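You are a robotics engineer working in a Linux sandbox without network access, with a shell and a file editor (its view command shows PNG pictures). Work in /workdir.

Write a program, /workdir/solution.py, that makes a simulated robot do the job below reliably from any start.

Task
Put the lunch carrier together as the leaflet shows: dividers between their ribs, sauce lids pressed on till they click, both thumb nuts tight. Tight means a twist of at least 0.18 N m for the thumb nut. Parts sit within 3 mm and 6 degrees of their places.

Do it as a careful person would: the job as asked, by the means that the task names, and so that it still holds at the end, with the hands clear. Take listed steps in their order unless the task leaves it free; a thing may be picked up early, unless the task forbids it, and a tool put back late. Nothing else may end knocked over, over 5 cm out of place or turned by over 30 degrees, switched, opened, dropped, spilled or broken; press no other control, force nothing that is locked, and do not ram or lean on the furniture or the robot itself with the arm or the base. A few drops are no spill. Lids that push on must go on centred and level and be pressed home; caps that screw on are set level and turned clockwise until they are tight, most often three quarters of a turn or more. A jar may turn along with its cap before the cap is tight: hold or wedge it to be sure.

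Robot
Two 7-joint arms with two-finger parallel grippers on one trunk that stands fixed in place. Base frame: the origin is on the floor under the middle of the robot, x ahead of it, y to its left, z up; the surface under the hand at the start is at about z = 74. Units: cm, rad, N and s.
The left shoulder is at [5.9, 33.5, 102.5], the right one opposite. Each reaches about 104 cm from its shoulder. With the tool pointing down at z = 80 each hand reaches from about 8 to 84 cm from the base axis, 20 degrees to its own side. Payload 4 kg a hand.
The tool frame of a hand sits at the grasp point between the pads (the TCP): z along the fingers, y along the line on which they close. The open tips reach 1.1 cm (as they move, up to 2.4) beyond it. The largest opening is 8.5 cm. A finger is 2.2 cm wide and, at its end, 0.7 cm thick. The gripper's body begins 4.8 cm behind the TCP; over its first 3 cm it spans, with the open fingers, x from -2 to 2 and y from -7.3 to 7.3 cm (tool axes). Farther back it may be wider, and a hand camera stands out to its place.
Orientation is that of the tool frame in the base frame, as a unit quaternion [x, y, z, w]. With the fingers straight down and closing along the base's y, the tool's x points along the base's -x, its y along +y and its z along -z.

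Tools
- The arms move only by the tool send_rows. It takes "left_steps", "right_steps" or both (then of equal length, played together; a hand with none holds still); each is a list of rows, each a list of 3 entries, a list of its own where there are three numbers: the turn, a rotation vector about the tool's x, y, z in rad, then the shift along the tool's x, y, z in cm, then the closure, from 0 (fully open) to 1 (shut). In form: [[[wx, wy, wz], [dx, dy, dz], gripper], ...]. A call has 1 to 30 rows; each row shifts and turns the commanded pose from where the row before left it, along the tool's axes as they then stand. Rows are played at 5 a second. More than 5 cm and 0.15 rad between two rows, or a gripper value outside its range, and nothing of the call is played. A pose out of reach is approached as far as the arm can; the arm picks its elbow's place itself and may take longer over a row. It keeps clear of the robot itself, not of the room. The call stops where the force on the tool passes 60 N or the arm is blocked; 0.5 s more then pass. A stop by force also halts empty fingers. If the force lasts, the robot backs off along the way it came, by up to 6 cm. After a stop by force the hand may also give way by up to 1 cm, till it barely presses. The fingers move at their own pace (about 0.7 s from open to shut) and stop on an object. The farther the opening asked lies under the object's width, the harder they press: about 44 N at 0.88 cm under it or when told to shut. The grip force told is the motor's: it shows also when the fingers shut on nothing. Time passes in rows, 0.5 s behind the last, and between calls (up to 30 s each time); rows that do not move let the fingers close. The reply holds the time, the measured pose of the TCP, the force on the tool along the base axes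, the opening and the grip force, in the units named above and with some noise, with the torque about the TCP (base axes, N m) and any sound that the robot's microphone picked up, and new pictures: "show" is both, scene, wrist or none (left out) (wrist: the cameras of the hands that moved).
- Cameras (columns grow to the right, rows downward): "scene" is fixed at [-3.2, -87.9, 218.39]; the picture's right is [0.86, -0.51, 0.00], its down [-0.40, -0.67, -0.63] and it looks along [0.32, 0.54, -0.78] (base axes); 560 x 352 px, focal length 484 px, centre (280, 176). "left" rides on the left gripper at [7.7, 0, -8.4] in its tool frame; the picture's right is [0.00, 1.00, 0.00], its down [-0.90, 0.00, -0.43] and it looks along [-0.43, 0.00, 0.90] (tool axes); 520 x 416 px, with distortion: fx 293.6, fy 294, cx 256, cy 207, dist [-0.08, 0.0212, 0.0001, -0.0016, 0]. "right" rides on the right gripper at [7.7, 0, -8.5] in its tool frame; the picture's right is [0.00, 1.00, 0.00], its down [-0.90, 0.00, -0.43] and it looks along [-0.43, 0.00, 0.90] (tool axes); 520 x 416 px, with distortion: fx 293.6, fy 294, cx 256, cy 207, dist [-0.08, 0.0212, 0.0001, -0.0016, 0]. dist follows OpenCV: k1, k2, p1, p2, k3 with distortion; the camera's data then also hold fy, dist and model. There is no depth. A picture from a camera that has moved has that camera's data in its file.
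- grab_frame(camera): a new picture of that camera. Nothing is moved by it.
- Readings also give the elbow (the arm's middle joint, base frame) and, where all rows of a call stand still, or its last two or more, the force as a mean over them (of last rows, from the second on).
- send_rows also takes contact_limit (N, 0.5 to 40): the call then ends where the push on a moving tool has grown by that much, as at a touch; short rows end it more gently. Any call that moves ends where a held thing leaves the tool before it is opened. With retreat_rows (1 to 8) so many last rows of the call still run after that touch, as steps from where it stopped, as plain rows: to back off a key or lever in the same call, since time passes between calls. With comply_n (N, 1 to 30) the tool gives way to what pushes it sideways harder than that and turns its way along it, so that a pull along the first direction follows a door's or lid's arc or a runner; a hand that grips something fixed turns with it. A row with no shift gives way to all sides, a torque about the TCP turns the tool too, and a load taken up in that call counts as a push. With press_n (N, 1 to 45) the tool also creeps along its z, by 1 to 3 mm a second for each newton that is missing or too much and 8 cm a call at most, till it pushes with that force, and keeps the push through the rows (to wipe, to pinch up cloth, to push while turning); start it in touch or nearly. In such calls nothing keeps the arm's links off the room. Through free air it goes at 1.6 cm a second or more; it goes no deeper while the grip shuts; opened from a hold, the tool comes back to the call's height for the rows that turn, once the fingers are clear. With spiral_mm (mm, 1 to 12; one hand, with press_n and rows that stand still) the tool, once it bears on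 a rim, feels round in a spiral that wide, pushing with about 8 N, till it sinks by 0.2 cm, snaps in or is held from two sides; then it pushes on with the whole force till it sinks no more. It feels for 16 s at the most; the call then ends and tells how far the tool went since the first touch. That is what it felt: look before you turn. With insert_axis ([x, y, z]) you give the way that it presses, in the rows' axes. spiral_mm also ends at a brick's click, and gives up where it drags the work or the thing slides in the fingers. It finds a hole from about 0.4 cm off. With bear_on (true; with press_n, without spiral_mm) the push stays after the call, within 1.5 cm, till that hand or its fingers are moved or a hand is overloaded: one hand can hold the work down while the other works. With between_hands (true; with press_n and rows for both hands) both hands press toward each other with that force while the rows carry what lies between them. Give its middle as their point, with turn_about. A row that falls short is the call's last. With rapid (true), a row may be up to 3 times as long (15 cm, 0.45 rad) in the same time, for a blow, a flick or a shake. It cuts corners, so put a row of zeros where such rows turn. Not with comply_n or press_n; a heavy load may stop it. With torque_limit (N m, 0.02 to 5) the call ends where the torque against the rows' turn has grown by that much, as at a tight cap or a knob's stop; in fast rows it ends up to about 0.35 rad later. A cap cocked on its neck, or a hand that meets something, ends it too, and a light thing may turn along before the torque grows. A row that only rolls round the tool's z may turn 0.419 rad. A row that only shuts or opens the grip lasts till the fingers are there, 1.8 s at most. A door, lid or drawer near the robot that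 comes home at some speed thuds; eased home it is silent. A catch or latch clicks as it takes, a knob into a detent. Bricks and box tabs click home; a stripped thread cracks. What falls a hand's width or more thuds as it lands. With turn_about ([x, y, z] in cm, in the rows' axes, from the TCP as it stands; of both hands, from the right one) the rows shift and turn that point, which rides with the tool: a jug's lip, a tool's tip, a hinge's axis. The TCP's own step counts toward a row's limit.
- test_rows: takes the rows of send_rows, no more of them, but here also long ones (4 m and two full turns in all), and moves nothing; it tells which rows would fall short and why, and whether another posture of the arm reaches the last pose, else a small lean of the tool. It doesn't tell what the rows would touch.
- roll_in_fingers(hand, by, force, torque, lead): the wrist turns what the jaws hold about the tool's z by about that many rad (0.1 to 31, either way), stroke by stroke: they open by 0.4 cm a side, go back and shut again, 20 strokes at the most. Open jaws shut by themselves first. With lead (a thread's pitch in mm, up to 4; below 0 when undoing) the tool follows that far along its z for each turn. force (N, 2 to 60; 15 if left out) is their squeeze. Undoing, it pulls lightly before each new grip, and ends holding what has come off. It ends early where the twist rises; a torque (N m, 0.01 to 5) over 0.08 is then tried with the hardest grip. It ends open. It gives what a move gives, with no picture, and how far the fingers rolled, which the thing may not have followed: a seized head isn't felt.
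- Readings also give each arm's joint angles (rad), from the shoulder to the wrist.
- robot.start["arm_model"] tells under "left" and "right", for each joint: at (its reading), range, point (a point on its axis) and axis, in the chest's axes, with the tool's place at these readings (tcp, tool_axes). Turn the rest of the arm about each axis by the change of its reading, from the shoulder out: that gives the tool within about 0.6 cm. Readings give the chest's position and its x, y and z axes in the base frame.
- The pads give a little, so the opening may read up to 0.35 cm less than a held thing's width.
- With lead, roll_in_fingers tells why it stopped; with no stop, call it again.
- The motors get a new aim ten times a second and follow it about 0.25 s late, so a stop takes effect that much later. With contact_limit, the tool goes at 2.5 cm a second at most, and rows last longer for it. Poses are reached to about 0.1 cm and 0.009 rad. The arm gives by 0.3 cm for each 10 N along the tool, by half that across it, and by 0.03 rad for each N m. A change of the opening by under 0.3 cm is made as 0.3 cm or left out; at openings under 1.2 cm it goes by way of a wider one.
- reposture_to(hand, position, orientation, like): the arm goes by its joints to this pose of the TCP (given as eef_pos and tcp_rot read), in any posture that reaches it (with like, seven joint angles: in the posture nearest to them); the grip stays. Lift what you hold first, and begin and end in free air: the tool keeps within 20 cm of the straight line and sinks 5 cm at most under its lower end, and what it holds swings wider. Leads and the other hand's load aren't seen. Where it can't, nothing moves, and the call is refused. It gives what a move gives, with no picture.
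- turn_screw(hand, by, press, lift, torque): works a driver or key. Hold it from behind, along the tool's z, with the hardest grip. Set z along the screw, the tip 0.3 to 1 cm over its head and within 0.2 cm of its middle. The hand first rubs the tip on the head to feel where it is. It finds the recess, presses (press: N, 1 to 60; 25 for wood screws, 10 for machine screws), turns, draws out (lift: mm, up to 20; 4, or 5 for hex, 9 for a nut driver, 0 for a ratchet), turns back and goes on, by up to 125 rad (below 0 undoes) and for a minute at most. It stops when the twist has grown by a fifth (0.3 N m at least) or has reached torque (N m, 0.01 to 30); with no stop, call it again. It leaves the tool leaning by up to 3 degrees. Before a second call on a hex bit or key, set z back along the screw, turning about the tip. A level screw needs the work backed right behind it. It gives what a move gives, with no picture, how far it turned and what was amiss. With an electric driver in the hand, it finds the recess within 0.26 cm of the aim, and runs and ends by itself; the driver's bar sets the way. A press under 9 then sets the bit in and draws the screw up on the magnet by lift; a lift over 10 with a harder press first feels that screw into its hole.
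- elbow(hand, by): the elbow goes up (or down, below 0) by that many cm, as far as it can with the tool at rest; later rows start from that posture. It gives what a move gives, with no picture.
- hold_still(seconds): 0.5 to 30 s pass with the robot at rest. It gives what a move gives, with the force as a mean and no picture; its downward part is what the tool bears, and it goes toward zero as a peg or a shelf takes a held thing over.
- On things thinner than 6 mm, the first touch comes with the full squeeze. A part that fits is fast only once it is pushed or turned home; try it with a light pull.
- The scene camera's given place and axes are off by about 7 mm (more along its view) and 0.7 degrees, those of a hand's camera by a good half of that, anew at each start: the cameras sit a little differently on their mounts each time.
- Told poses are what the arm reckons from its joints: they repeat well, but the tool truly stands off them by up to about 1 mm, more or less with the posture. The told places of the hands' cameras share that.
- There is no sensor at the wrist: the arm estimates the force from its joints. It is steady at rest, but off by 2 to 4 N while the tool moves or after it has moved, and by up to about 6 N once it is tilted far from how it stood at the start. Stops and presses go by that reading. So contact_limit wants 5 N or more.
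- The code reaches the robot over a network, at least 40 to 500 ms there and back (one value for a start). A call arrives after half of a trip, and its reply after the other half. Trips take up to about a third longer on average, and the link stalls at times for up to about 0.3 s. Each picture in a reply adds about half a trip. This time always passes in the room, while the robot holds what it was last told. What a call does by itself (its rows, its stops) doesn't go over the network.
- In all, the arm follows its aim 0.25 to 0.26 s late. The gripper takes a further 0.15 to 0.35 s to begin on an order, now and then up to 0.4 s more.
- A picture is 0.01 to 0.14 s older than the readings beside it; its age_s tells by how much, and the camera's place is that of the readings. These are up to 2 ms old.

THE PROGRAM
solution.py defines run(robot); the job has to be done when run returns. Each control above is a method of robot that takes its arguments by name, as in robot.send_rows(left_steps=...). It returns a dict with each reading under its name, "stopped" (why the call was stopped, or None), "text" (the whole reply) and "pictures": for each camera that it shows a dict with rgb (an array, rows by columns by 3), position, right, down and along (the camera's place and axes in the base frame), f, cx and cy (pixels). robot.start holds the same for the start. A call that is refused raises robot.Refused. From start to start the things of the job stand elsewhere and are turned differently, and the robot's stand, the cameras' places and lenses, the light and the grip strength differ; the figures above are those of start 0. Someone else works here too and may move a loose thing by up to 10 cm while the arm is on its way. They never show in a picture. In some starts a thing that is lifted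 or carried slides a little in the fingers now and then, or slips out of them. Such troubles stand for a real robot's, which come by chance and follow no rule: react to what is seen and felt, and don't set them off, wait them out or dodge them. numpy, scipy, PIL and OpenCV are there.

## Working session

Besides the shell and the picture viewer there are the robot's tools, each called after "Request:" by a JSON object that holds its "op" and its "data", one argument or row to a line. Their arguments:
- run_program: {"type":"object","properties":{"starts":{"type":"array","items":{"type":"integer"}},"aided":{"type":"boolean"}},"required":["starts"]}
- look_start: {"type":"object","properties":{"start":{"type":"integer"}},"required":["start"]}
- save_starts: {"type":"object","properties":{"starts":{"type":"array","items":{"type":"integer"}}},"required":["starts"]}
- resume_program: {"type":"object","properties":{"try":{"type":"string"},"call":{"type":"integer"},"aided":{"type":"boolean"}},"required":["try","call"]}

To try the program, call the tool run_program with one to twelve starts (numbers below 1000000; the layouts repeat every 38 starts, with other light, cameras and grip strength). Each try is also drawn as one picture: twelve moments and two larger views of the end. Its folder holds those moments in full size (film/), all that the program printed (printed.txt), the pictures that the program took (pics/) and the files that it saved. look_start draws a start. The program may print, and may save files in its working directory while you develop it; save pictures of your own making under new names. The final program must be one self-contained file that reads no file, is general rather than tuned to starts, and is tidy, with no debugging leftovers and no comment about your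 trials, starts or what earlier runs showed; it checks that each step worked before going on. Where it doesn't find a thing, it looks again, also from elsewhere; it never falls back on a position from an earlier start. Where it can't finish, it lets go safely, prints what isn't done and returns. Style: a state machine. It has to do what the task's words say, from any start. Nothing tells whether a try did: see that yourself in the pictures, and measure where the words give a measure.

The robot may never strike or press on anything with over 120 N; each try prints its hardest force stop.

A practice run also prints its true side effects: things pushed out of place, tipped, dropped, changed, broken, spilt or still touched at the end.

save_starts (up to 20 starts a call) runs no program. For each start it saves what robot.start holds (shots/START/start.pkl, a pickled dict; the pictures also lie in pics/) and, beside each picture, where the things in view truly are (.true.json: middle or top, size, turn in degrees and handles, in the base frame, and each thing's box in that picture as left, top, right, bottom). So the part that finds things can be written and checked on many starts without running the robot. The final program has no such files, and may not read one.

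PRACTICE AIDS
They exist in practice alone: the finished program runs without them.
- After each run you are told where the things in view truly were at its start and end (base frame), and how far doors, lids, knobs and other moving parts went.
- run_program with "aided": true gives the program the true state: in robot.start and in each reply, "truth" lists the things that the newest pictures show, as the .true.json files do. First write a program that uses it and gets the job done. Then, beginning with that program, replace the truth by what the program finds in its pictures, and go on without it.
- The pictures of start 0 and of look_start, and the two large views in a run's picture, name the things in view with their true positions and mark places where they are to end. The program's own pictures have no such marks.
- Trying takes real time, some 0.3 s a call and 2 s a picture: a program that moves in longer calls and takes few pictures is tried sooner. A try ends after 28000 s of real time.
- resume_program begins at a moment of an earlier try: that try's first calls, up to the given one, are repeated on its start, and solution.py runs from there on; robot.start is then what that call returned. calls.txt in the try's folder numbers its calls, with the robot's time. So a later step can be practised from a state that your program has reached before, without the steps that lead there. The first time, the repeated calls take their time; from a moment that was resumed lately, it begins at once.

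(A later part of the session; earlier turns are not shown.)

View /workdir/v/m.png

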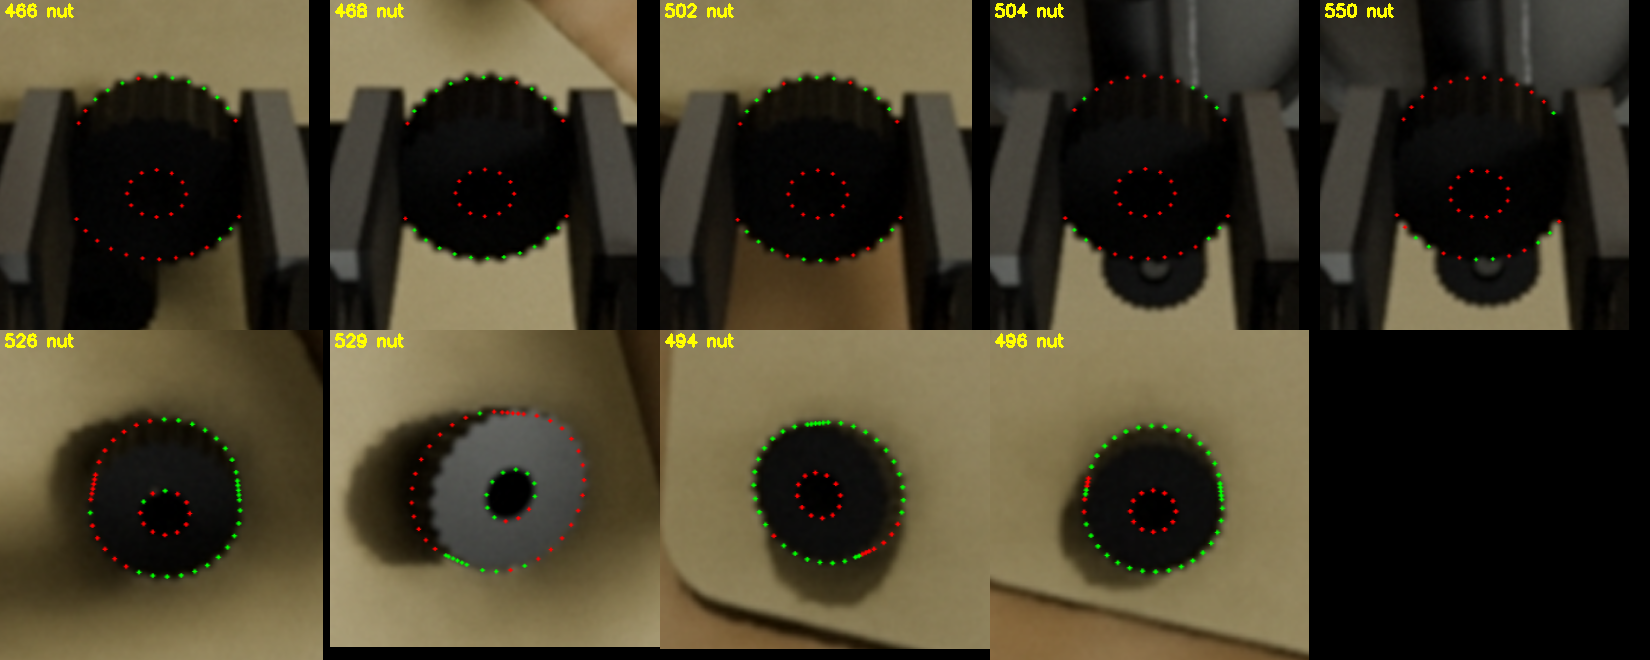

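```bash
cd /workdir && wc -l src/* && cat src/a_base.py src/b_shapes.py
```

```text
   80 src/a_base.py
  232 src/b_shapes.py
  166 src/c_edges.py
  163 src/d_fit.py
  302 src/e_find.py
  262 src/f_arm.py
  193 src/g_plan.py
  556 src/h_job.py
 1954 total
"""Assembles the three-tier lunch carrier with two arms and their hand cameras.

Lengths are in cm, angles in rad and forces in N.  A pose is a 4 x 4 matrix.  A part's own frame
has its origin in the middle of its underside, z up and x along its length.
"""
import itertools
import math

import cv2
import numpy as np
from scipy.spatial.transform import Rotation

DEG = math.pi / 180
UP = np.array([0.0, 0.0, 1.0])
HANDS = ("left", "right")


# ---------------------------------------------------------------- poses

def unit(v):
    v = np.asarray(v, float)
    return v / np.maximum(np.linalg.norm(v, axis=-1, keepdims=True), 1e-9)


def rot(vector):
    return Rotation.from_rotvec(np.asarray(vector, float)).as_matrix()


def rotvec(matrix):
    return Rotation.from_matrix(matrix[:3, :3]).as_rotvec()


def pose(position=(0, 0, 0), matrix=None):
    T = np.eye(4)
    T[:3, 3] = position
    if matrix is not None:
        T[:3, :3] = matrix
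    return T


def level(x=0.0, y=0.0, z=0.0, yaw=0.0):
    return pose((x, y, z), rot(UP * yaw))


def inv(T):
    return pose(-T[:3, :3].T @ T[:3, 3], T[:3, :3].T)


def apply(T, points):
    return np.asarray(points, float) @ T[:3, :3].T + T[:3, 3]


def moved(T, shift=(0, 0, 0), turn=(0, 0, 0)):
    """T shifted, and turned about its own origin, along the axes of its parent frame."""
    return pose(T[:3, 3] + shift, rot(turn) @ T[:3, :3])


def raised(T, height):
    return moved(T, UP * height)


def yaw_of(T):
    return math.atan2(T[1, 0], T[0, 0])


def tilt_of(T):
    return math.acos(min(1.0, T[2, 2]))


def wrap(angle, period=2 * math.pi):
    return (angle + period / 2) % period - period / 2


def apart(A, B):
    """Distance between two poses, seen from above."""
    return float(np.linalg.norm(A[:2, 3] - B[:2, 3]))


def heading(angle):
    return np.array([math.cos(angle), math.sin(angle), 0.0])


# ---------------------------------------------------------------- shapes of the parts

class Shape:
    """Sample points along the edges of a part, and the solids that can hide such points.

    Each sample has a tangent, the normals of the two faces that meet there, a side ("out") and
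    whether that side is brighter (+1), darker (-1) or either (0).  A "border" sample counts only
    where one of its faces is turned away.  On round bars the sample lies on the axis and the
    visible edge runs "beside" it.
    """
    FIELDS = ("point", "tangent", "face_a", "face_b", "out", "beside", "bright", "border", "group")

    def __init__(self):
        self.rows, self.solids, self.groups = [], [], []

    def _add(self, name, point, tangent, face_a, face_b, out, beside=0.0, bright=0, border=False):
        if name not in self.groups:
            self.groups.append(name)
        vectors = [np.broadcast_to(np.asarray(v, float), point.shape)
                   for v in (point, tangent, face_a, face_b, out)]
        scalars = [np.full(len(point), v) for v in (float(beside), bright, border or bright > 0, self.groups.index(name))]
        self.rows.append(vectors + scalars)

    @staticmethod
    def _arc(radius, z, x, count, span):
        angle = span[0] + (np.arange(count) + 0.5) * (span[1] - span[0]) / count
        radial = np.stack([np.cos(angle), np.sin(angle), 0 * angle], 1)
        return radial * radius + (x, 0, z), np.cross(UP, radial), radial

    def circle(self, name, radius, z, count, x=0.0, hole=False, foot=False, bright=0, border=False,
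               span=(0, 2 * math.pi)):
        point, tangent, radial = self._arc(radius, z, x, count, span)
        side = -radial if hole else radial
        self._add(name, point, tangent, -UP if foot else UP, side, side, bright=bright, border=border)

    def line(self, name, start, end, count, face_a, face_b, bright=0):
        start, end = np.asarray(start, float), np.asarray(end, float)
        point = start + ((np.arange(count) + 0.5) / count)[:, None] * (end - start)
        self._add(name, point, unit(end - start), face_a, face_b, face_b, bright=bright)

    def bar(self, name, start, end, radius, count, bright=0):
        start, end = np.asarray(start, float), np.asarray(end, float)
        point = start + ((np.arange(count) + 0.5) / count)[:, None] * (end - start)
        for beside in (-radius, radius):
            self._add(name, point, unit(end - start), 0, 0, 0, beside, bright)

    def done(self, skin=None):
        """The skin is a set of points on surfaces that show the part's colour."""
        self.skin = skin
        for k, field in enumerate(self.FIELDS):
            setattr(self, field, np.concatenate([row[k] for row in self.rows]))
        slim = np.abs(self.beside) < 0.9
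        self.balls, self.radii = self.point[slim], np.abs(self.beside[slim])
        self.box = np.array([(self.balls - self.radii[:, None]).min(0) * (1, 1, 0),
                             (self.balls + self.radii[:, None]).max(0)])
        return self

    def lowest(self, turn):
        """How far the shape reaches down from its origin when it has this turn."""
        return float(min((self.balls @ turn[2] - self.radii).min(), 0.0))


def ring(radius, z, count=12):
    return np.array([radius * heading(2 * math.pi * k / count) + UP * z for k in range(count)])


X, Y = np.eye(3)[:2]
ROD_X, ROD_TOP, RODS = 6.6, 19.6, ("first rod", "second rod")
FRAME_FLOOR = 0.45
POT_RIM, POT_TOP, POT_FLOOR, EAR_TOP, RIB_TOP, RING_X = 5.17, 5.5, 0.3, 4.88, 3.3, 2.4
LID_TOP, KNOB_TOP = 1.6, 1.45
DIVIDER_TOP, CUP_TOP, CAP_TOP, NUT_TOP, GRIP_Z = 3.4, 2.6, 1.19, 1.6, 4.0


def pot_shape():
    s = Shape()
    s.circle("rim", 5.31, 5.4, 64, border=True)
    s.circle("rim", 5.05, 5.4, 64, hole=True, border=True)
    s.circle("rim", 5.04, 5.26, 64, hole=True, foot=True, bright=1)
    for side, turn in ((1, 0.0), (-1, math.pi)):
        s.circle("ear", 1.055, EAR_TOP, 20, side * ROD_X, span=(turn - 2.2, turn + 2.2))
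        s.circle("ear", 0.472, EAR_TOP, 16, side * ROD_X, hole=True)
        for y in (-0.78, 0.78):
            s.line("ear", (side * 5.45, y, EAR_TOP), (side * 5.85, y, EAR_TOP), 2, UP, np.sign(y) * Y)
        s.solids.append(("disc", side * ROD_X, 1.0, EAR_TOP - 0.1))
        s.solids.append(("disc", side * 5.6, 0.8, EAR_TOP - 0.1))
    s.bar("wall", (0, 0, 0.6), (0, 0, 4.8), 5.28, 8)
    s.circle("wall", 5.26, 0.0, 48, foot=True)
    s.solids += [("wall", 0.0, 5.15, 0.0, 5.35), ("disc", 0.0, 5.1, 0.1)]
    return s.done(np.vstack([ring(5.3, 2.0, 18), ring(5.3, 3.5, 18)]))


def lid_shape():
    s = Shape()
    s.circle("rim", 5.41, LID_TOP, 56)
    s.circle("rim", 4.69, LID_TOP, 48, hole=True)
    s.circle("knob", 0.98, KNOB_TOP, 24, bright=1)
    s.circle("knob", 0.98, 0.29, 24, foot=True, bright=1)
    s.bar("knob", (0, 0, 0.4), (0, 0, 1.4), 0.98, 4, bright=1)
    s.solids += [("wall", 0.0, 4.7, 0.0, 1.55), ("disc", 0.0, 4.7, 0.05), ("wall", 0.0, 0.8, 0.0, 1.4)]
    return s.done(np.vstack([ring(2.2, 0.3), ring(3.6, 0.3)]))


def bar_shape():
    s = Shape()
    for side in (-1, 1):
        s.line("plate", (-7.8, side * 1.19, 0.37), (7.8, side * 1.19, 0.37), 26, UP, side * Y)
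        s.line("plate", (side * 7.8, -1.19, 0.37), (side * 7.8, 1.19, 0.37), 8, UP, side * X)
        s.circle("hole", 0.49, 0.37, 12, side * ROD_X, hole=True)
        s.bar("leg", (side * 2.8, 0, 0.7), (side * 2.8, 0, 3.0), 0.29, 4)
    s.bar("grip", (-2.05, 0, GRIP_Z), (2.05, 0, GRIP_Z), 0.76, 10, bright=1)
    s.solids += [("box", (-2.0, -0.7, 3.3), (2.0, 0.7, 4.7)), ("box", (-7.7, -1.1, 0.0), (7.7, 1.1, 0.2))]
    return s.done(np.array([(x, y, 0.37) for x in (-5.4, -4.2, -1.0, 1.0, 4.2, 5.4) for y in (-0.6, 0.6)]))


def frame_shape():
    s = Shape()
    for side, turn in ((1, 0.0), (-1, math.pi)):
        x = side * ROD_X
        s.circle("rim", 5.61, FRAME_FLOOR, 26, span=(turn + 0.22, turn + math.pi - 0.22))
        s.line("tab", (side * 7.77, -1, FRAME_FLOOR), (side * 7.77, 1, FRAME_FLOOR), 5, UP, side * X)
        for y in (-1.05, 1.05):
            s.line("tab", (side * 5.7, y, FRAME_FLOOR), (side * 7.77, y, FRAME_FLOOR), 5, UP, np.sign(y) * Y)
        s.bar(RODS[side > 0], (x, 0, 1.0), (x, 0, ROD_TOP - 1.5), 0.385, 22)
        s.bar(RODS[side > 0], (x, 0, ROD_TOP - 1.2), (x, 0, ROD_TOP - 0.2), 0.4, 5)
        s.circle(RODS[side > 0], 0.31, ROD_TOP, 12, x)
        s.solids += [("wall", x, 0.25, 0.0, ROD_TOP - 0.1)]
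    return s.done(ring(3.0, FRAME_FLOOR))


def cup_shape():
    s = Shape()
    s.circle("rim", 1.98, CUP_TOP, 32)
    s.circle("rim", 1.68, CUP_TOP, 32, hole=True)
    s.bar("wall", (0, 0, 0.3), (0, 0, 2.4), 1.98, 6)
    s.circle("wall", 1.98, 0.0, 32, foot=True)
    s.solids += [("wall", 0.0, 1.85, 0.0, 2.55), ("disc", 0.0, 1.85, 0.1)]
    return s.done(np.vstack([ring(1.98, 1.4), ring(1.83, CUP_TOP), ring(1.68, 1.8)]))


def cap_shape():
    s = Shape()
    s.circle("top", 2.01, CAP_TOP, 40)
    s.circle("rim", 2.1, 1.08, 40, border=True)
    s.circle("wall", 2.1, 0.5, 40, foot=True)
    s.solids += [("disc", 0.0, 1.95, 1.0), ("disc", 0.0, 2.0, 0.65)]
    return s.done(np.vstack([ring(1.3, CAP_TOP), ring(2.1, 0.85), ring(1.85, 0.5)]))


def nut_shape():
    s = Shape()
    s.circle("rim", 1.25, 1.54, 32, bright=1)
    s.circle("wall", 1.25, 0.54, 32, foot=True, bright=1)
    s.bar("wall", (0, 0, 0.55), (0, 0, 1.5), 1.25, 5, bright=1)
    s.circle("hole", 0.41, NUT_TOP, 12, hole=True, bright=-1)
    s.solids += [("disc", 0.0, 1.15, 1.5), ("wall", 0.0, 1.15, 0.55, 1.5)]
    return s.done(np.vstack([ring(0.85, NUT_TOP), ring(1.26, 1.0)]))


def divider_shape():
    s = Shape()
    for side in (-1, 1):
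        y, x = side * 0.145, side * 4.87
        s.line("top", (-4.87, y, DIVIDER_TOP), (4.87, y, DIVIDER_TOP), 20, UP, side * Y)
        s.line("foot", (-4.87, y, 0), (4.87, y, 0), 14, -UP, side * Y)
        s.line("end", (x, -0.145, DIVIDER_TOP), (x, 0.145, DIVIDER_TOP), 2, UP, side * X)
        for face in (-1, 1):
            s.line("end", (x, face * 0.145, 0.1), (x, face * 0.145, DIVIDER_TOP), 7, side * X, face * Y)
    s.solids.append(("box", (-4.8, -0.1, 0.05), (4.8, 0.1, 3.3)))
    return s.done(np.array([(x, y, z) for x in np.arange(-4, 4.1) for y in (-0.145, 0.145) for z in (1.9, 2.8)]))


def open_hand_shape():
    """The edges of the open hand that its own camera sees against the room, in the tool frame."""
    s = Shape()
    for side in (-1, 1):
        y = side * 4.275
        s.line("pad", (-1.1, y, -2.4), (-1.1, y, 0.8), 14, -X, -side * Y, bright=1)
        s.line("pad", (-0.7, y, 1.1), (0.7, y, 1.1), 8, UP, -side * Y, bright=1)
        s.line("tip", (0.9, side * 4.35, 1.1), (0.9, side * 4.8, 1.1), 4, UP, X, bright=1)
        s.line("body", (1.0, side * 0.85, -4.8), (1.0, side * 1.45, -4.8), 8, UP, X, bright=1)
    return s.done()


SHAPES = dict(pot=pot_shape(), lid=lid_shape(), bar=bar_shape(), frame=frame_shape(), cup=cup_shape(),
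              cap=cap_shape(), nut=nut_shape(), divider=divider_shape())
OPEN_HAND = open_hand_shape()


def tip_reach(gap):
    """How far the finger tips stand beyond the TCP at this opening."""
    return math.sqrt(5.67 ** 2 - (gap / 2 - 0.544) ** 2) - 3.19


def finger_boxes(gap):
    """Boxes in the tool frame that enclose the fingers and their links."""
    tip, half = tip_reach(gap), gap / 2
    spans = [(1.2, half - 0.08, half + 1.5, tip - 3.9, tip + 0.1),
             (1.6, half - 0.08, half + 2.9, tip - 5.8, tip - 3.4),
             (2.1, 0.0, max(6.6, half + 3.3), -9.0, tip - 5.2)]
    boxes = [("box", (-x, min(s * y0, s * y1), z0), (x, max(s * y0, s * y1), z1))
             for x, y0, y1, z0, z1 in spans for s in (-1, 1)]
    return boxes + [("box", (-3.2, -4.0, -10.0), (3.2, 4.0, -4.6))]


def hidden(points, eye, solids):
    """Which points one of the solids hides from the eye (all in the solids' frame)."""
    ray = eye - points
    near = 0.12 / np.linalg.norm(ray, axis=1)
    ray = np.where(np.abs(ray) < 1e-9, 1e-9, ray)
    found = np.zeros(len(points), bool)
    for kind, *size in solids:
        if kind == "box":
            a, b = (size[0] - points) / ray, (size[1] - points) / ray
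            enter, leave = np.minimum(a, b).max(1), np.maximum(a, b).min(1)
            found |= (leave > np.maximum(enter, near)) & (enter < 1)
            continue
        flat = points[:, :2] - (size[0], 0)
        if kind == "disc":
            t = (size[2] - points[:, 2]) / ray[:, 2]
            radial = np.linalg.norm(flat + t[:, None] * ray[:, :2], axis=1)
            found |= (t > near) & (t < 1) & (radial < size[1])
        else:
            a, b = (ray[:, :2] ** 2).sum(1), (flat * ray[:, :2]).sum(1)
            square = b * b - a * ((flat ** 2).sum(1) - size[1] ** 2)
            for root in (-1, 1):
                t = (root * np.sqrt(np.maximum(square, 0)) - b) / a
                z = points[:, 2] + t * ray[:, 2]
                found |= (square > 0) & (t > near) & (t < 1) & (z > size[2]) & (z < size[3])
    return found
```

```bash
cd /workdir && cat src/c_edges.py src/d_fit.py
```

```text
# ---------------------------------------------------------------- pictures and the edges in them

MOUNT = pose((7.68, 0.0, -8.44), np.array([[0.0, -0.9028, -0.43], [1.0, 0.0, 0.0], [0.0, -0.43, 0.9028]]))


def sample(image, pixel, order=cv2.INTER_LINEAR):
    """The image's values at a two-dimensional array of pixels."""
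    pixel = pixel.astype(np.float32)
    return cv2.remap(image, pixel[..., 0], pixel[..., 1], order, borderMode=cv2.BORDER_REPLICATE)


def doubled(normal):
    """The doubled angle of edge normals as vectors, so that opposite normals count alike."""
    return np.stack([normal[..., 0] ** 2 - normal[..., 1] ** 2, 2 * normal[..., 0] * normal[..., 1]], -1)


def edge_field(lab):
    """For each pixel the doubled edge normal, about 1 long on a clear edge and 0 away from edges."""
    gx, gy = (cv2.Scharr(lab, cv2.CV_32F, *order, scale=1 / 32) for order in ((1, 0), (0, 1)))
    field = np.stack([(gx * gx - gy * gy).sum(2), 2 * (gx * gy).sum(2)], -1)
    power = np.linalg.norm(field, axis=2)
    nearby = cv2.dilate(power, np.ones((3, 3), np.uint8))
    return field * (power / (nearby + 4.0) / (nearby + 1e-6))[..., None]


class Camera:
    """A hand camera's lens, and its true place on the tool as far as that is known."""

    def __init__(self, picture):
        self.lens = {key: picture[key] for key in ("f", "fy", "cx", "cy", "dist")}
        self.size = np.array(picture["rgb"].shape[1::-1])
        self.mount = MOUNT.copy()


class Viewpoint:
    """A hand camera at one pose and opening of its hand, with a list of what that hand holds."""

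    def __init__(self, camera, tool, gap, load=()):
        self.camera, self.tool, self.gap, self.load = camera, tool, gap, load
        self.fingers = finger_boxes(gap)

    @property
    def place(self):
        return self.tool @ self.camera.mount

    def project(self, points):
        """Pixels of points given in the base frame; points behind the camera land far outside."""
        p = self.camera.lens
        local = apply(inv(self.place), points)
        depth = np.maximum(local[..., 2], 1e-3)
        x, y = np.clip(local[..., 0] / depth, -3, 3), np.clip(local[..., 1] / depth, -3, 3)
        k1, k2, p1, p2, _ = p["dist"]
        r2 = x * x + y * y
        bend = 1 + k1 * r2 + k2 * r2 * r2
        u = p["f"] * (x * bend + 2 * p1 * x * y + p2 * (r2 + 2 * x * x)) + p["cx"]
        v = p["fy"] * (y * bend + 2 * p2 * x * y + p1 * (r2 + 2 * y * y)) + p["cy"]
        return np.stack([u, v], -1)

    def shows(self, points, others=()):
        """Which points are inside the picture and behind neither the fingers nor other parts."""
        pixel = self.project(points)
        seen = ((pixel > 3) & (pixel < self.camera.size - 4)).all(-1)
        seen &= ~hidden(apply(inv(self.tool), points), self.camera.mount[:3, 3], self.fingers)
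        for shape, place in [*others, *self.load]:
            back = inv(place)
            seen &= ~hidden(apply(back, points), apply(back, self.place[:3, 3]), shape.solids)
        return seen


class View(Viewpoint):
    """A viewpoint with its picture."""

    def __init__(self, camera, rgb, tool, gap):
        super().__init__(camera, tool, gap)
        self.rgb = rgb
        smooth = cv2.GaussianBlur(rgb.astype(np.float32) / 255, (0, 0), 0.6)
        self.lab = cv2.cvtColor(smooth, cv2.COLOR_RGB2Lab)
        self.fields = {}

    def field(self, blur):
        if blur not in self.fields:
            self.fields[blur] = cv2.GaussianBlur(edge_field(self.lab), (0, 0), blur) * (0.5 + 1.2 * blur)
        return self.fields[blur]


def view_of(camera, picture, tcp, gap):
    """The camera's told axes give the tool's turn more finely than the readings do."""
    axes = np.stack([picture["right"], picture["down"], picture["along"]], 1)
    turn = Rotation.from_matrix(axes @ MOUNT[:3, :3].T).as_matrix()
    return View(camera, picture["rgb"], pose(tcp, turn), gap)


def outline(shape, eye):
    """The samples' places, outward sides and visibility from the eye, all in the part's frame."""
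    sight = shape.point - eye
    across = sight - shape.tangent * (sight * shape.tangent).sum(1, keepdims=True)
    distance = np.maximum(np.linalg.norm(across, axis=1), 1e-6)
    ratio = np.clip(shape.beside / distance, -1, 1)
    side = np.cross(shape.tangent, across) / distance[:, None]
    shift = side * np.sqrt(1 - ratio ** 2)[:, None] - across * (ratio / distance)[:, None]
    point = shape.point + shape.beside[:, None] * shift
    round_bar = shape.beside != 0
    faces_a, faces_b = (sight * shape.face_a).sum(1) < 0, (sight * shape.face_b).sum(1) < 0
    visible = np.where(round_bar, np.abs(ratio) < 0.95, faces_a | faces_b)
    visible &= round_bar | ~shape.border | (faces_a != faces_b)
    out = np.where(round_bar[:, None], shift * np.sign(shape.beside)[:, None],
                   np.where((faces_b & ~faces_a)[:, None], shape.face_a, shape.out))
    return point, out, visible & ~hidden(point, eye, shape.solids)


class Trace:
    """Where the visible edges of a part at pose T should run in one view."""
    STEP = 0.5

    def __init__(self, view, shape, T, others=(), groups=None):
        point, out, visible = outline(shape, apply(inv(T), view.place[:3, 3]))
        if groups:
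            visible &= np.isin(np.array(shape.groups)[shape.group], groups)
        world = apply(T, point)
        visible &= view.shows(world, others)
        pixel = view.project(world + np.vstack([np.zeros(3), 0.01 * np.eye(3)])[:, None])
        flow = np.moveaxis(pixel[1:] - pixel[0], 0, 1) / 0.01
        along = np.einsum("nk,nkd->nd", shape.tangent @ T[:3, :3].T, flow)
        visible &= np.linalg.norm(along, axis=1) > 1.5
        self.view, self.world, self.pixel, self.flow = view, world[visible], pixel[0][visible], flow[visible]
        self.along, self.bright = unit(along[visible]), shape.bright[visible]
        self.group = np.array(shape.groups)[shape.group[visible]]
        normal = self.along[:, ::-1] * (1, -1)
        # Pixels across the edge for each cm that the sample moves along the base axes.
        slope = np.einsum("nkd,nd->nk", self.flow, normal)
        flip = np.where((slope * (out[visible] @ T[:3, :3].T)).sum(1) < 0, -1.0, 1.0)[:, None]
        self.normal, self.slope = normal * flip, slope * flip

    def __len__(self):
        return len(self.pixel)

    def votes(self, shifts, blur):
        """For each shift of the part, how many samples then lie on an edge of their direction."""
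        pixel = self.pixel + np.einsum("sk,nkd->snd", shifts, self.flow)
        agreement = (sample(self.view.field(blur), pixel) * doubled(self.normal)).sum(2)
        return np.clip(agreement, -0.2, 1.0).sum(1)

    def match(self, width):
        """Offset in pixels of the likeliest edge from each sample, and the trust in it."""
        offsets = np.arange(-2.5 * width - 1.5, 2.5 * width + 1.6, self.STEP)
        line = self.pixel[:, None] + offsets[None, :, None] * self.normal[:, None]
        left, middle, right = (sample(self.view.lab, line + k * self.along[:, None], cv2.INTER_CUBIC)
                               for k in (-1, 0, 1))
        mean, offsets = (left + middle + right) / 3, offsets[1:-1]
        change = mean[:, 2:] - mean[:, :-2]
        bright = self.bright[:, None]
        s = np.where(bright != 0, change[..., 0] * bright, np.linalg.norm(change, axis=2))
        s = np.maximum(s - np.linalg.norm(right - left, axis=2)[:, 1:-1] / 4, 0.0)
        peak = np.zeros(s.shape, bool)
        peak[:, 1:-1] = (s[:, 1:-1] >= s[:, :-2]) & (s[:, 1:-1] > s[:, 2:])
        merit = peak * s / (s + 6) * np.exp(-0.5 * (offsets / width) ** 2)
        best, row = np.clip(merit.argmax(1), 1, s.shape[1] - 2), np.arange(len(s))
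        a, b, c = s[row, best - 1], s[row, best], s[row, best + 1]
        offset = offsets[best] + self.STEP * np.clip(0.5 * (a - c) / np.minimum(a - 2 * b + c, -1e-6), -1, 1)
        return offset, peak[row, best] * b * b / (b * b + 9) / (1 + (offset / (0.9 * width)) ** 2) ** 2

    def motion(self, centre):
        """Pixels across the edges for a shift of the part, and for a turn about the centre."""
        return np.hstack([self.slope, np.cross(self.world - centre, self.slope)])


# ---------------------------------------------------------------- fitting shapes to pictures

PIXEL_NOISE = 1.5
FOUND, CLEAR, SEEN, FAINT = 0.42, 0.38, 0.3, 0.19


def traces(views, shape, T, others=(), groups=None):
    found = (Trace(view, shape, T, others, groups) for view in views)
    return [trace for trace in found if len(trace) >= 4]


def grid(reach, step):
    """All shifts within the given reach along x, y and z."""
    axes = [step * np.arange(-round(r / step), round(r / step) + 1) for r in reach]
    return np.stack(np.meshgrid(*axes), -1).reshape(-1, 3)


def search(views, shape, starts, shifts, blur, others=(), groups=None):
    """The pose whose edges agree best with the views, among all shifts of the starting poses."""
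    best, best_score = starts[0], -np.inf
    for T in starts:
        seen = traces(views, shape, T, others, groups)
        if seen:
            score = sum(trace.votes(shifts, blur) for trace in seen) / (sum(map(len, seen)) + 20)
            if score.max() > best_score:
                best, best_score = moved(T, shifts[score.argmax()]), score.max()
    return best


class Fit:
    """A part's pose refined on the views' edges.

    The spread tells how far the pose may be from the prior: sideways, in height, tilt and yaw.
    The support is the share of the visible samples that then lie on an edge.
    """

    def __init__(self, views, shape, T, spread, others=(), groups=None, prior=None, widths=(3, 2, 1.5, 1, 1)):
        prior = T if prior is None else prior
        stiffness = np.array(spread, float)[[0, 0, 1, 2, 2, 3]] ** -2
        for width in np.repeat(widths, 2):
            error = np.hstack([prior[:3, 3] - T[:3, 3], rotvec(prior @ inv(T))])
            normal, pull = np.diag(stiffness), stiffness * error
            trust, names = [np.zeros(0)], [np.zeros(0, str)]
            for trace in traces(views, shape, T, others, groups):
                offset, weight = trace.match(width)
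                J = trace.motion(T[:3, 3]) / PIXEL_NOISE
                normal += J.T @ (J * weight[:, None])
                pull += J.T @ (weight * offset) / PIXEL_NOISE
                trust.append(weight)
                names.append(trace.group)
            step = np.linalg.solve(normal, pull)
            T = moved(T, step[:3], step[3:])
        self.T, self.trust, self.names = T, np.concatenate(trust), np.concatenate(names)
        self.doubt = np.sqrt(np.diag(np.linalg.inv(normal)))

    def support(self, *groups):
        trust = self.trust[np.isin(self.names, groups)] if groups else self.trust
        return float(trust.sum() / (len(trust) + 4))

    def lacks(self, group):
        """True if these edges should be in plain view, and are not there."""
        return (self.names == group).sum() > 15 and self.support(group) < 0.15


def slid(held, x, z, pitch):
    """A part's pose in the hand after a slide and a turn between the pads."""
    return level(x, 0, z + 1.5) @ pose(matrix=rot(Y * pitch)) @ level(z=-1.5) @ held


def find_held(view, kind, held, others):
    """A held part's pose in the hand, or None if the picture doesn't bear out any."""
    shape, spread = SHAPES[kind], (0.15, 0.1, 0.03, 0.03)
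    fit = Fit([view], shape, view.tool @ held, spread, others)
    axis = level(*held[:2, 3]) if kind == "pot" else level()
    rolls = np.arange(-24, 24.1, 1.5) if kind in ("pot", "frame") else [0]
    starts = [view.tool @ slid(axis @ level(yaw=roll * DEG) @ inv(axis) @ held, 0, 0, pitch * DEG)
              for pitch in (-8, -4, 0, 4, 8) for roll in rolls]
    shifts = grid((0.2 if kind in ("pot", "cup") else 1.2, 0.1, 1.4), 0.1) @ view.tool[:3, :3].T
    other = Fit([view], shape, search([view], shape, starts, shifts, 2.0, others), (0.3, 0.3, 0.05, 0.05), others)
    log("     sup", fit.support(), other.support(), len(fit.trust), len(other.trust))  #dbg
    if other.support() > max(fit.support() + 0.07, CLEAR):
        fit = other
    show([view], shape, fit.T, others)  #dbg
    if fit.support() > CLEAR:
        return inv(view.tool) @ fit.T
    return held if len(fit.trust) < 15 or fit.support() > FAINT else None


def find_held_divider(view, held, others):
    """The same for a divider, which the camera sees edge on.

    Its corners show as the two ends of a green streak and as a change of shade along it.
    """
    corners = np.array([(x * (4.87 - 0.13 * (z == 0)), 0, z) for x in (-1, 1) for z in (0, DIVIDER_TOP)])
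    pixels = view.project(apply(view.tool @ held, corners))
    column = round(pixels[:, 0].mean())
    band = cv2.blur(view.lab[:, column - 12:column + 13], (3, 1))
    light, red, _ = band[np.arange(len(band)), band[..., 1].argmin(1)].T
    green = -red > 5 + 0.14 * light
    rows = np.flatnonzero(np.convolve(green, np.ones(9), "same") * green > 4.5)
    if len(rows) < 20:
        return None
    ends = np.array([rows[0] - 0.5, rows[-1] + 0.5])
    tip = apply(view.tool @ held, corners[pixels[:, 1].argmin()] + np.outer((-0.5, 0, 0.5), Y))
    usable = np.array([view.shows(tip, others).all(), True])
    log("     ends", ends - (pixels[:, 1].min(), pixels[:, 1].max()), usable)  #dbg
    if np.abs(ends - (pixels[:, 1].min(), pixels[:, 1].max()))[usable].max() < 2.2:
        return held
    shade = np.abs(np.gradient(light)) * (np.convolve(green, np.ones(9), "same") > 8.5)
    shade = np.minimum(cv2.dilate(shade, np.ones((3, 1))).ravel() / 2.5, 1.0)
    shifts, best = grid((1.6, 0, 1.6), 0.04), (12.0, None)
    for pitch in np.arange(-25, 25.1) * DEG:
        points = apply(slid(held, 0, 0, pitch), corners)
        seen = view.project(apply(view.tool, points + shifts[:, None]))[..., 1]
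        inner = seen[:, np.linalg.norm(points - view.camera.mount[:3, 3], axis=1).argmin()]
        cost = ((np.stack([seen.min(1), seen.max(1)], 1) - ends) ** 2).sum(1) + (shifts ** 2).sum(1) / 0.5 \
            + abs(pitch) / (4 * DEG) - 4 * np.interp(inner, np.arange(len(shade)), shade)
        if cost.min() < best[0]:
            best = cost.min(), slid(held, *shifts[cost.argmin(), ::2], pitch)
    return best[1] if usable.all() else None


def finger_view(views):
    """A view in the tool frame in which the dark open fingers stand out against a bright blur."""
    merged = View(views[0].camera, np.percentile([view.rgb for view in views], 85, axis=0), np.eye(4), views[0].gap)
    merged.fingers = []
    return merged


def calibrate_on_fingers(fingers):
    """Shifts the camera on its tool to where it sees its own fingers.  Returns the support."""
    for reach, step, blur in ((1.5, 0.15, 3.0), (0.4, 0.05, 1.5)):
        T = search([fingers], OPEN_HAND, [np.eye(4)], grid((reach, reach, 1.4 * reach), step), blur)
        fingers.camera.mount = inv(T) @ fingers.camera.mount
    fit = Fit([fingers], OPEN_HAND, np.eye(4), (1, 1, 1e-5, 1e-5))
    fingers.camera.mount = inv(fit.T) @ fingers.camera.mount
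    return fit.support()


def calibrate_on_parts(fingers, views, items):
    """Adjusts the camera's mount together with the poses of the (shape, pose) items it has seen."""
    camera, poses = fingers.camera, [T for _, T in items]
    stiffness = np.array([1.0] * 3 + [0.02 ** -2] * 3 + [1, 1, 1, 100, 100, 100] * len(items))
    for width in (3, 3, 2, 2, 1.5, 1.5, 1.2, 1.2):
        normal, pull = np.diag(stiffness), np.zeros(len(stiffness))
        seen = [(Trace(fingers, OPEN_HAND, np.eye(4)), None, 4.0)]
        for k, (shape, _) in enumerate(items):
            others = [(other, T) for j, ((other, _), T) in enumerate(zip(items, poses))
                      if j != k and apart(T, poses[k]) < 18]
            seen += [(trace, k, 1.0) for trace in traces(views, shape, poses[k], others)]
        for trace, k, share in seen:
            offset, weight = trace.match(width)
            J = np.zeros((len(trace), len(stiffness)))
            J[:, :6] = -trace.motion(trace.view.place[:3, 3]) @ np.kron(np.eye(2), trace.view.tool[:3, :3])
            if k is not None:
                J[:, 6 * k + 6:6 * k + 12] = trace.motion(poses[k][:3, 3])
            normal += J.T @ (J * (share * weight)[:, None])
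            pull += J.T @ (share * weight * offset)
        step = np.linalg.solve(normal, pull).reshape(-1, 2, 3)
        camera.mount = moved(camera.mount, *step[0])
        poses = [moved(T, *change) for T, change in zip(poses, step[1:])]
```

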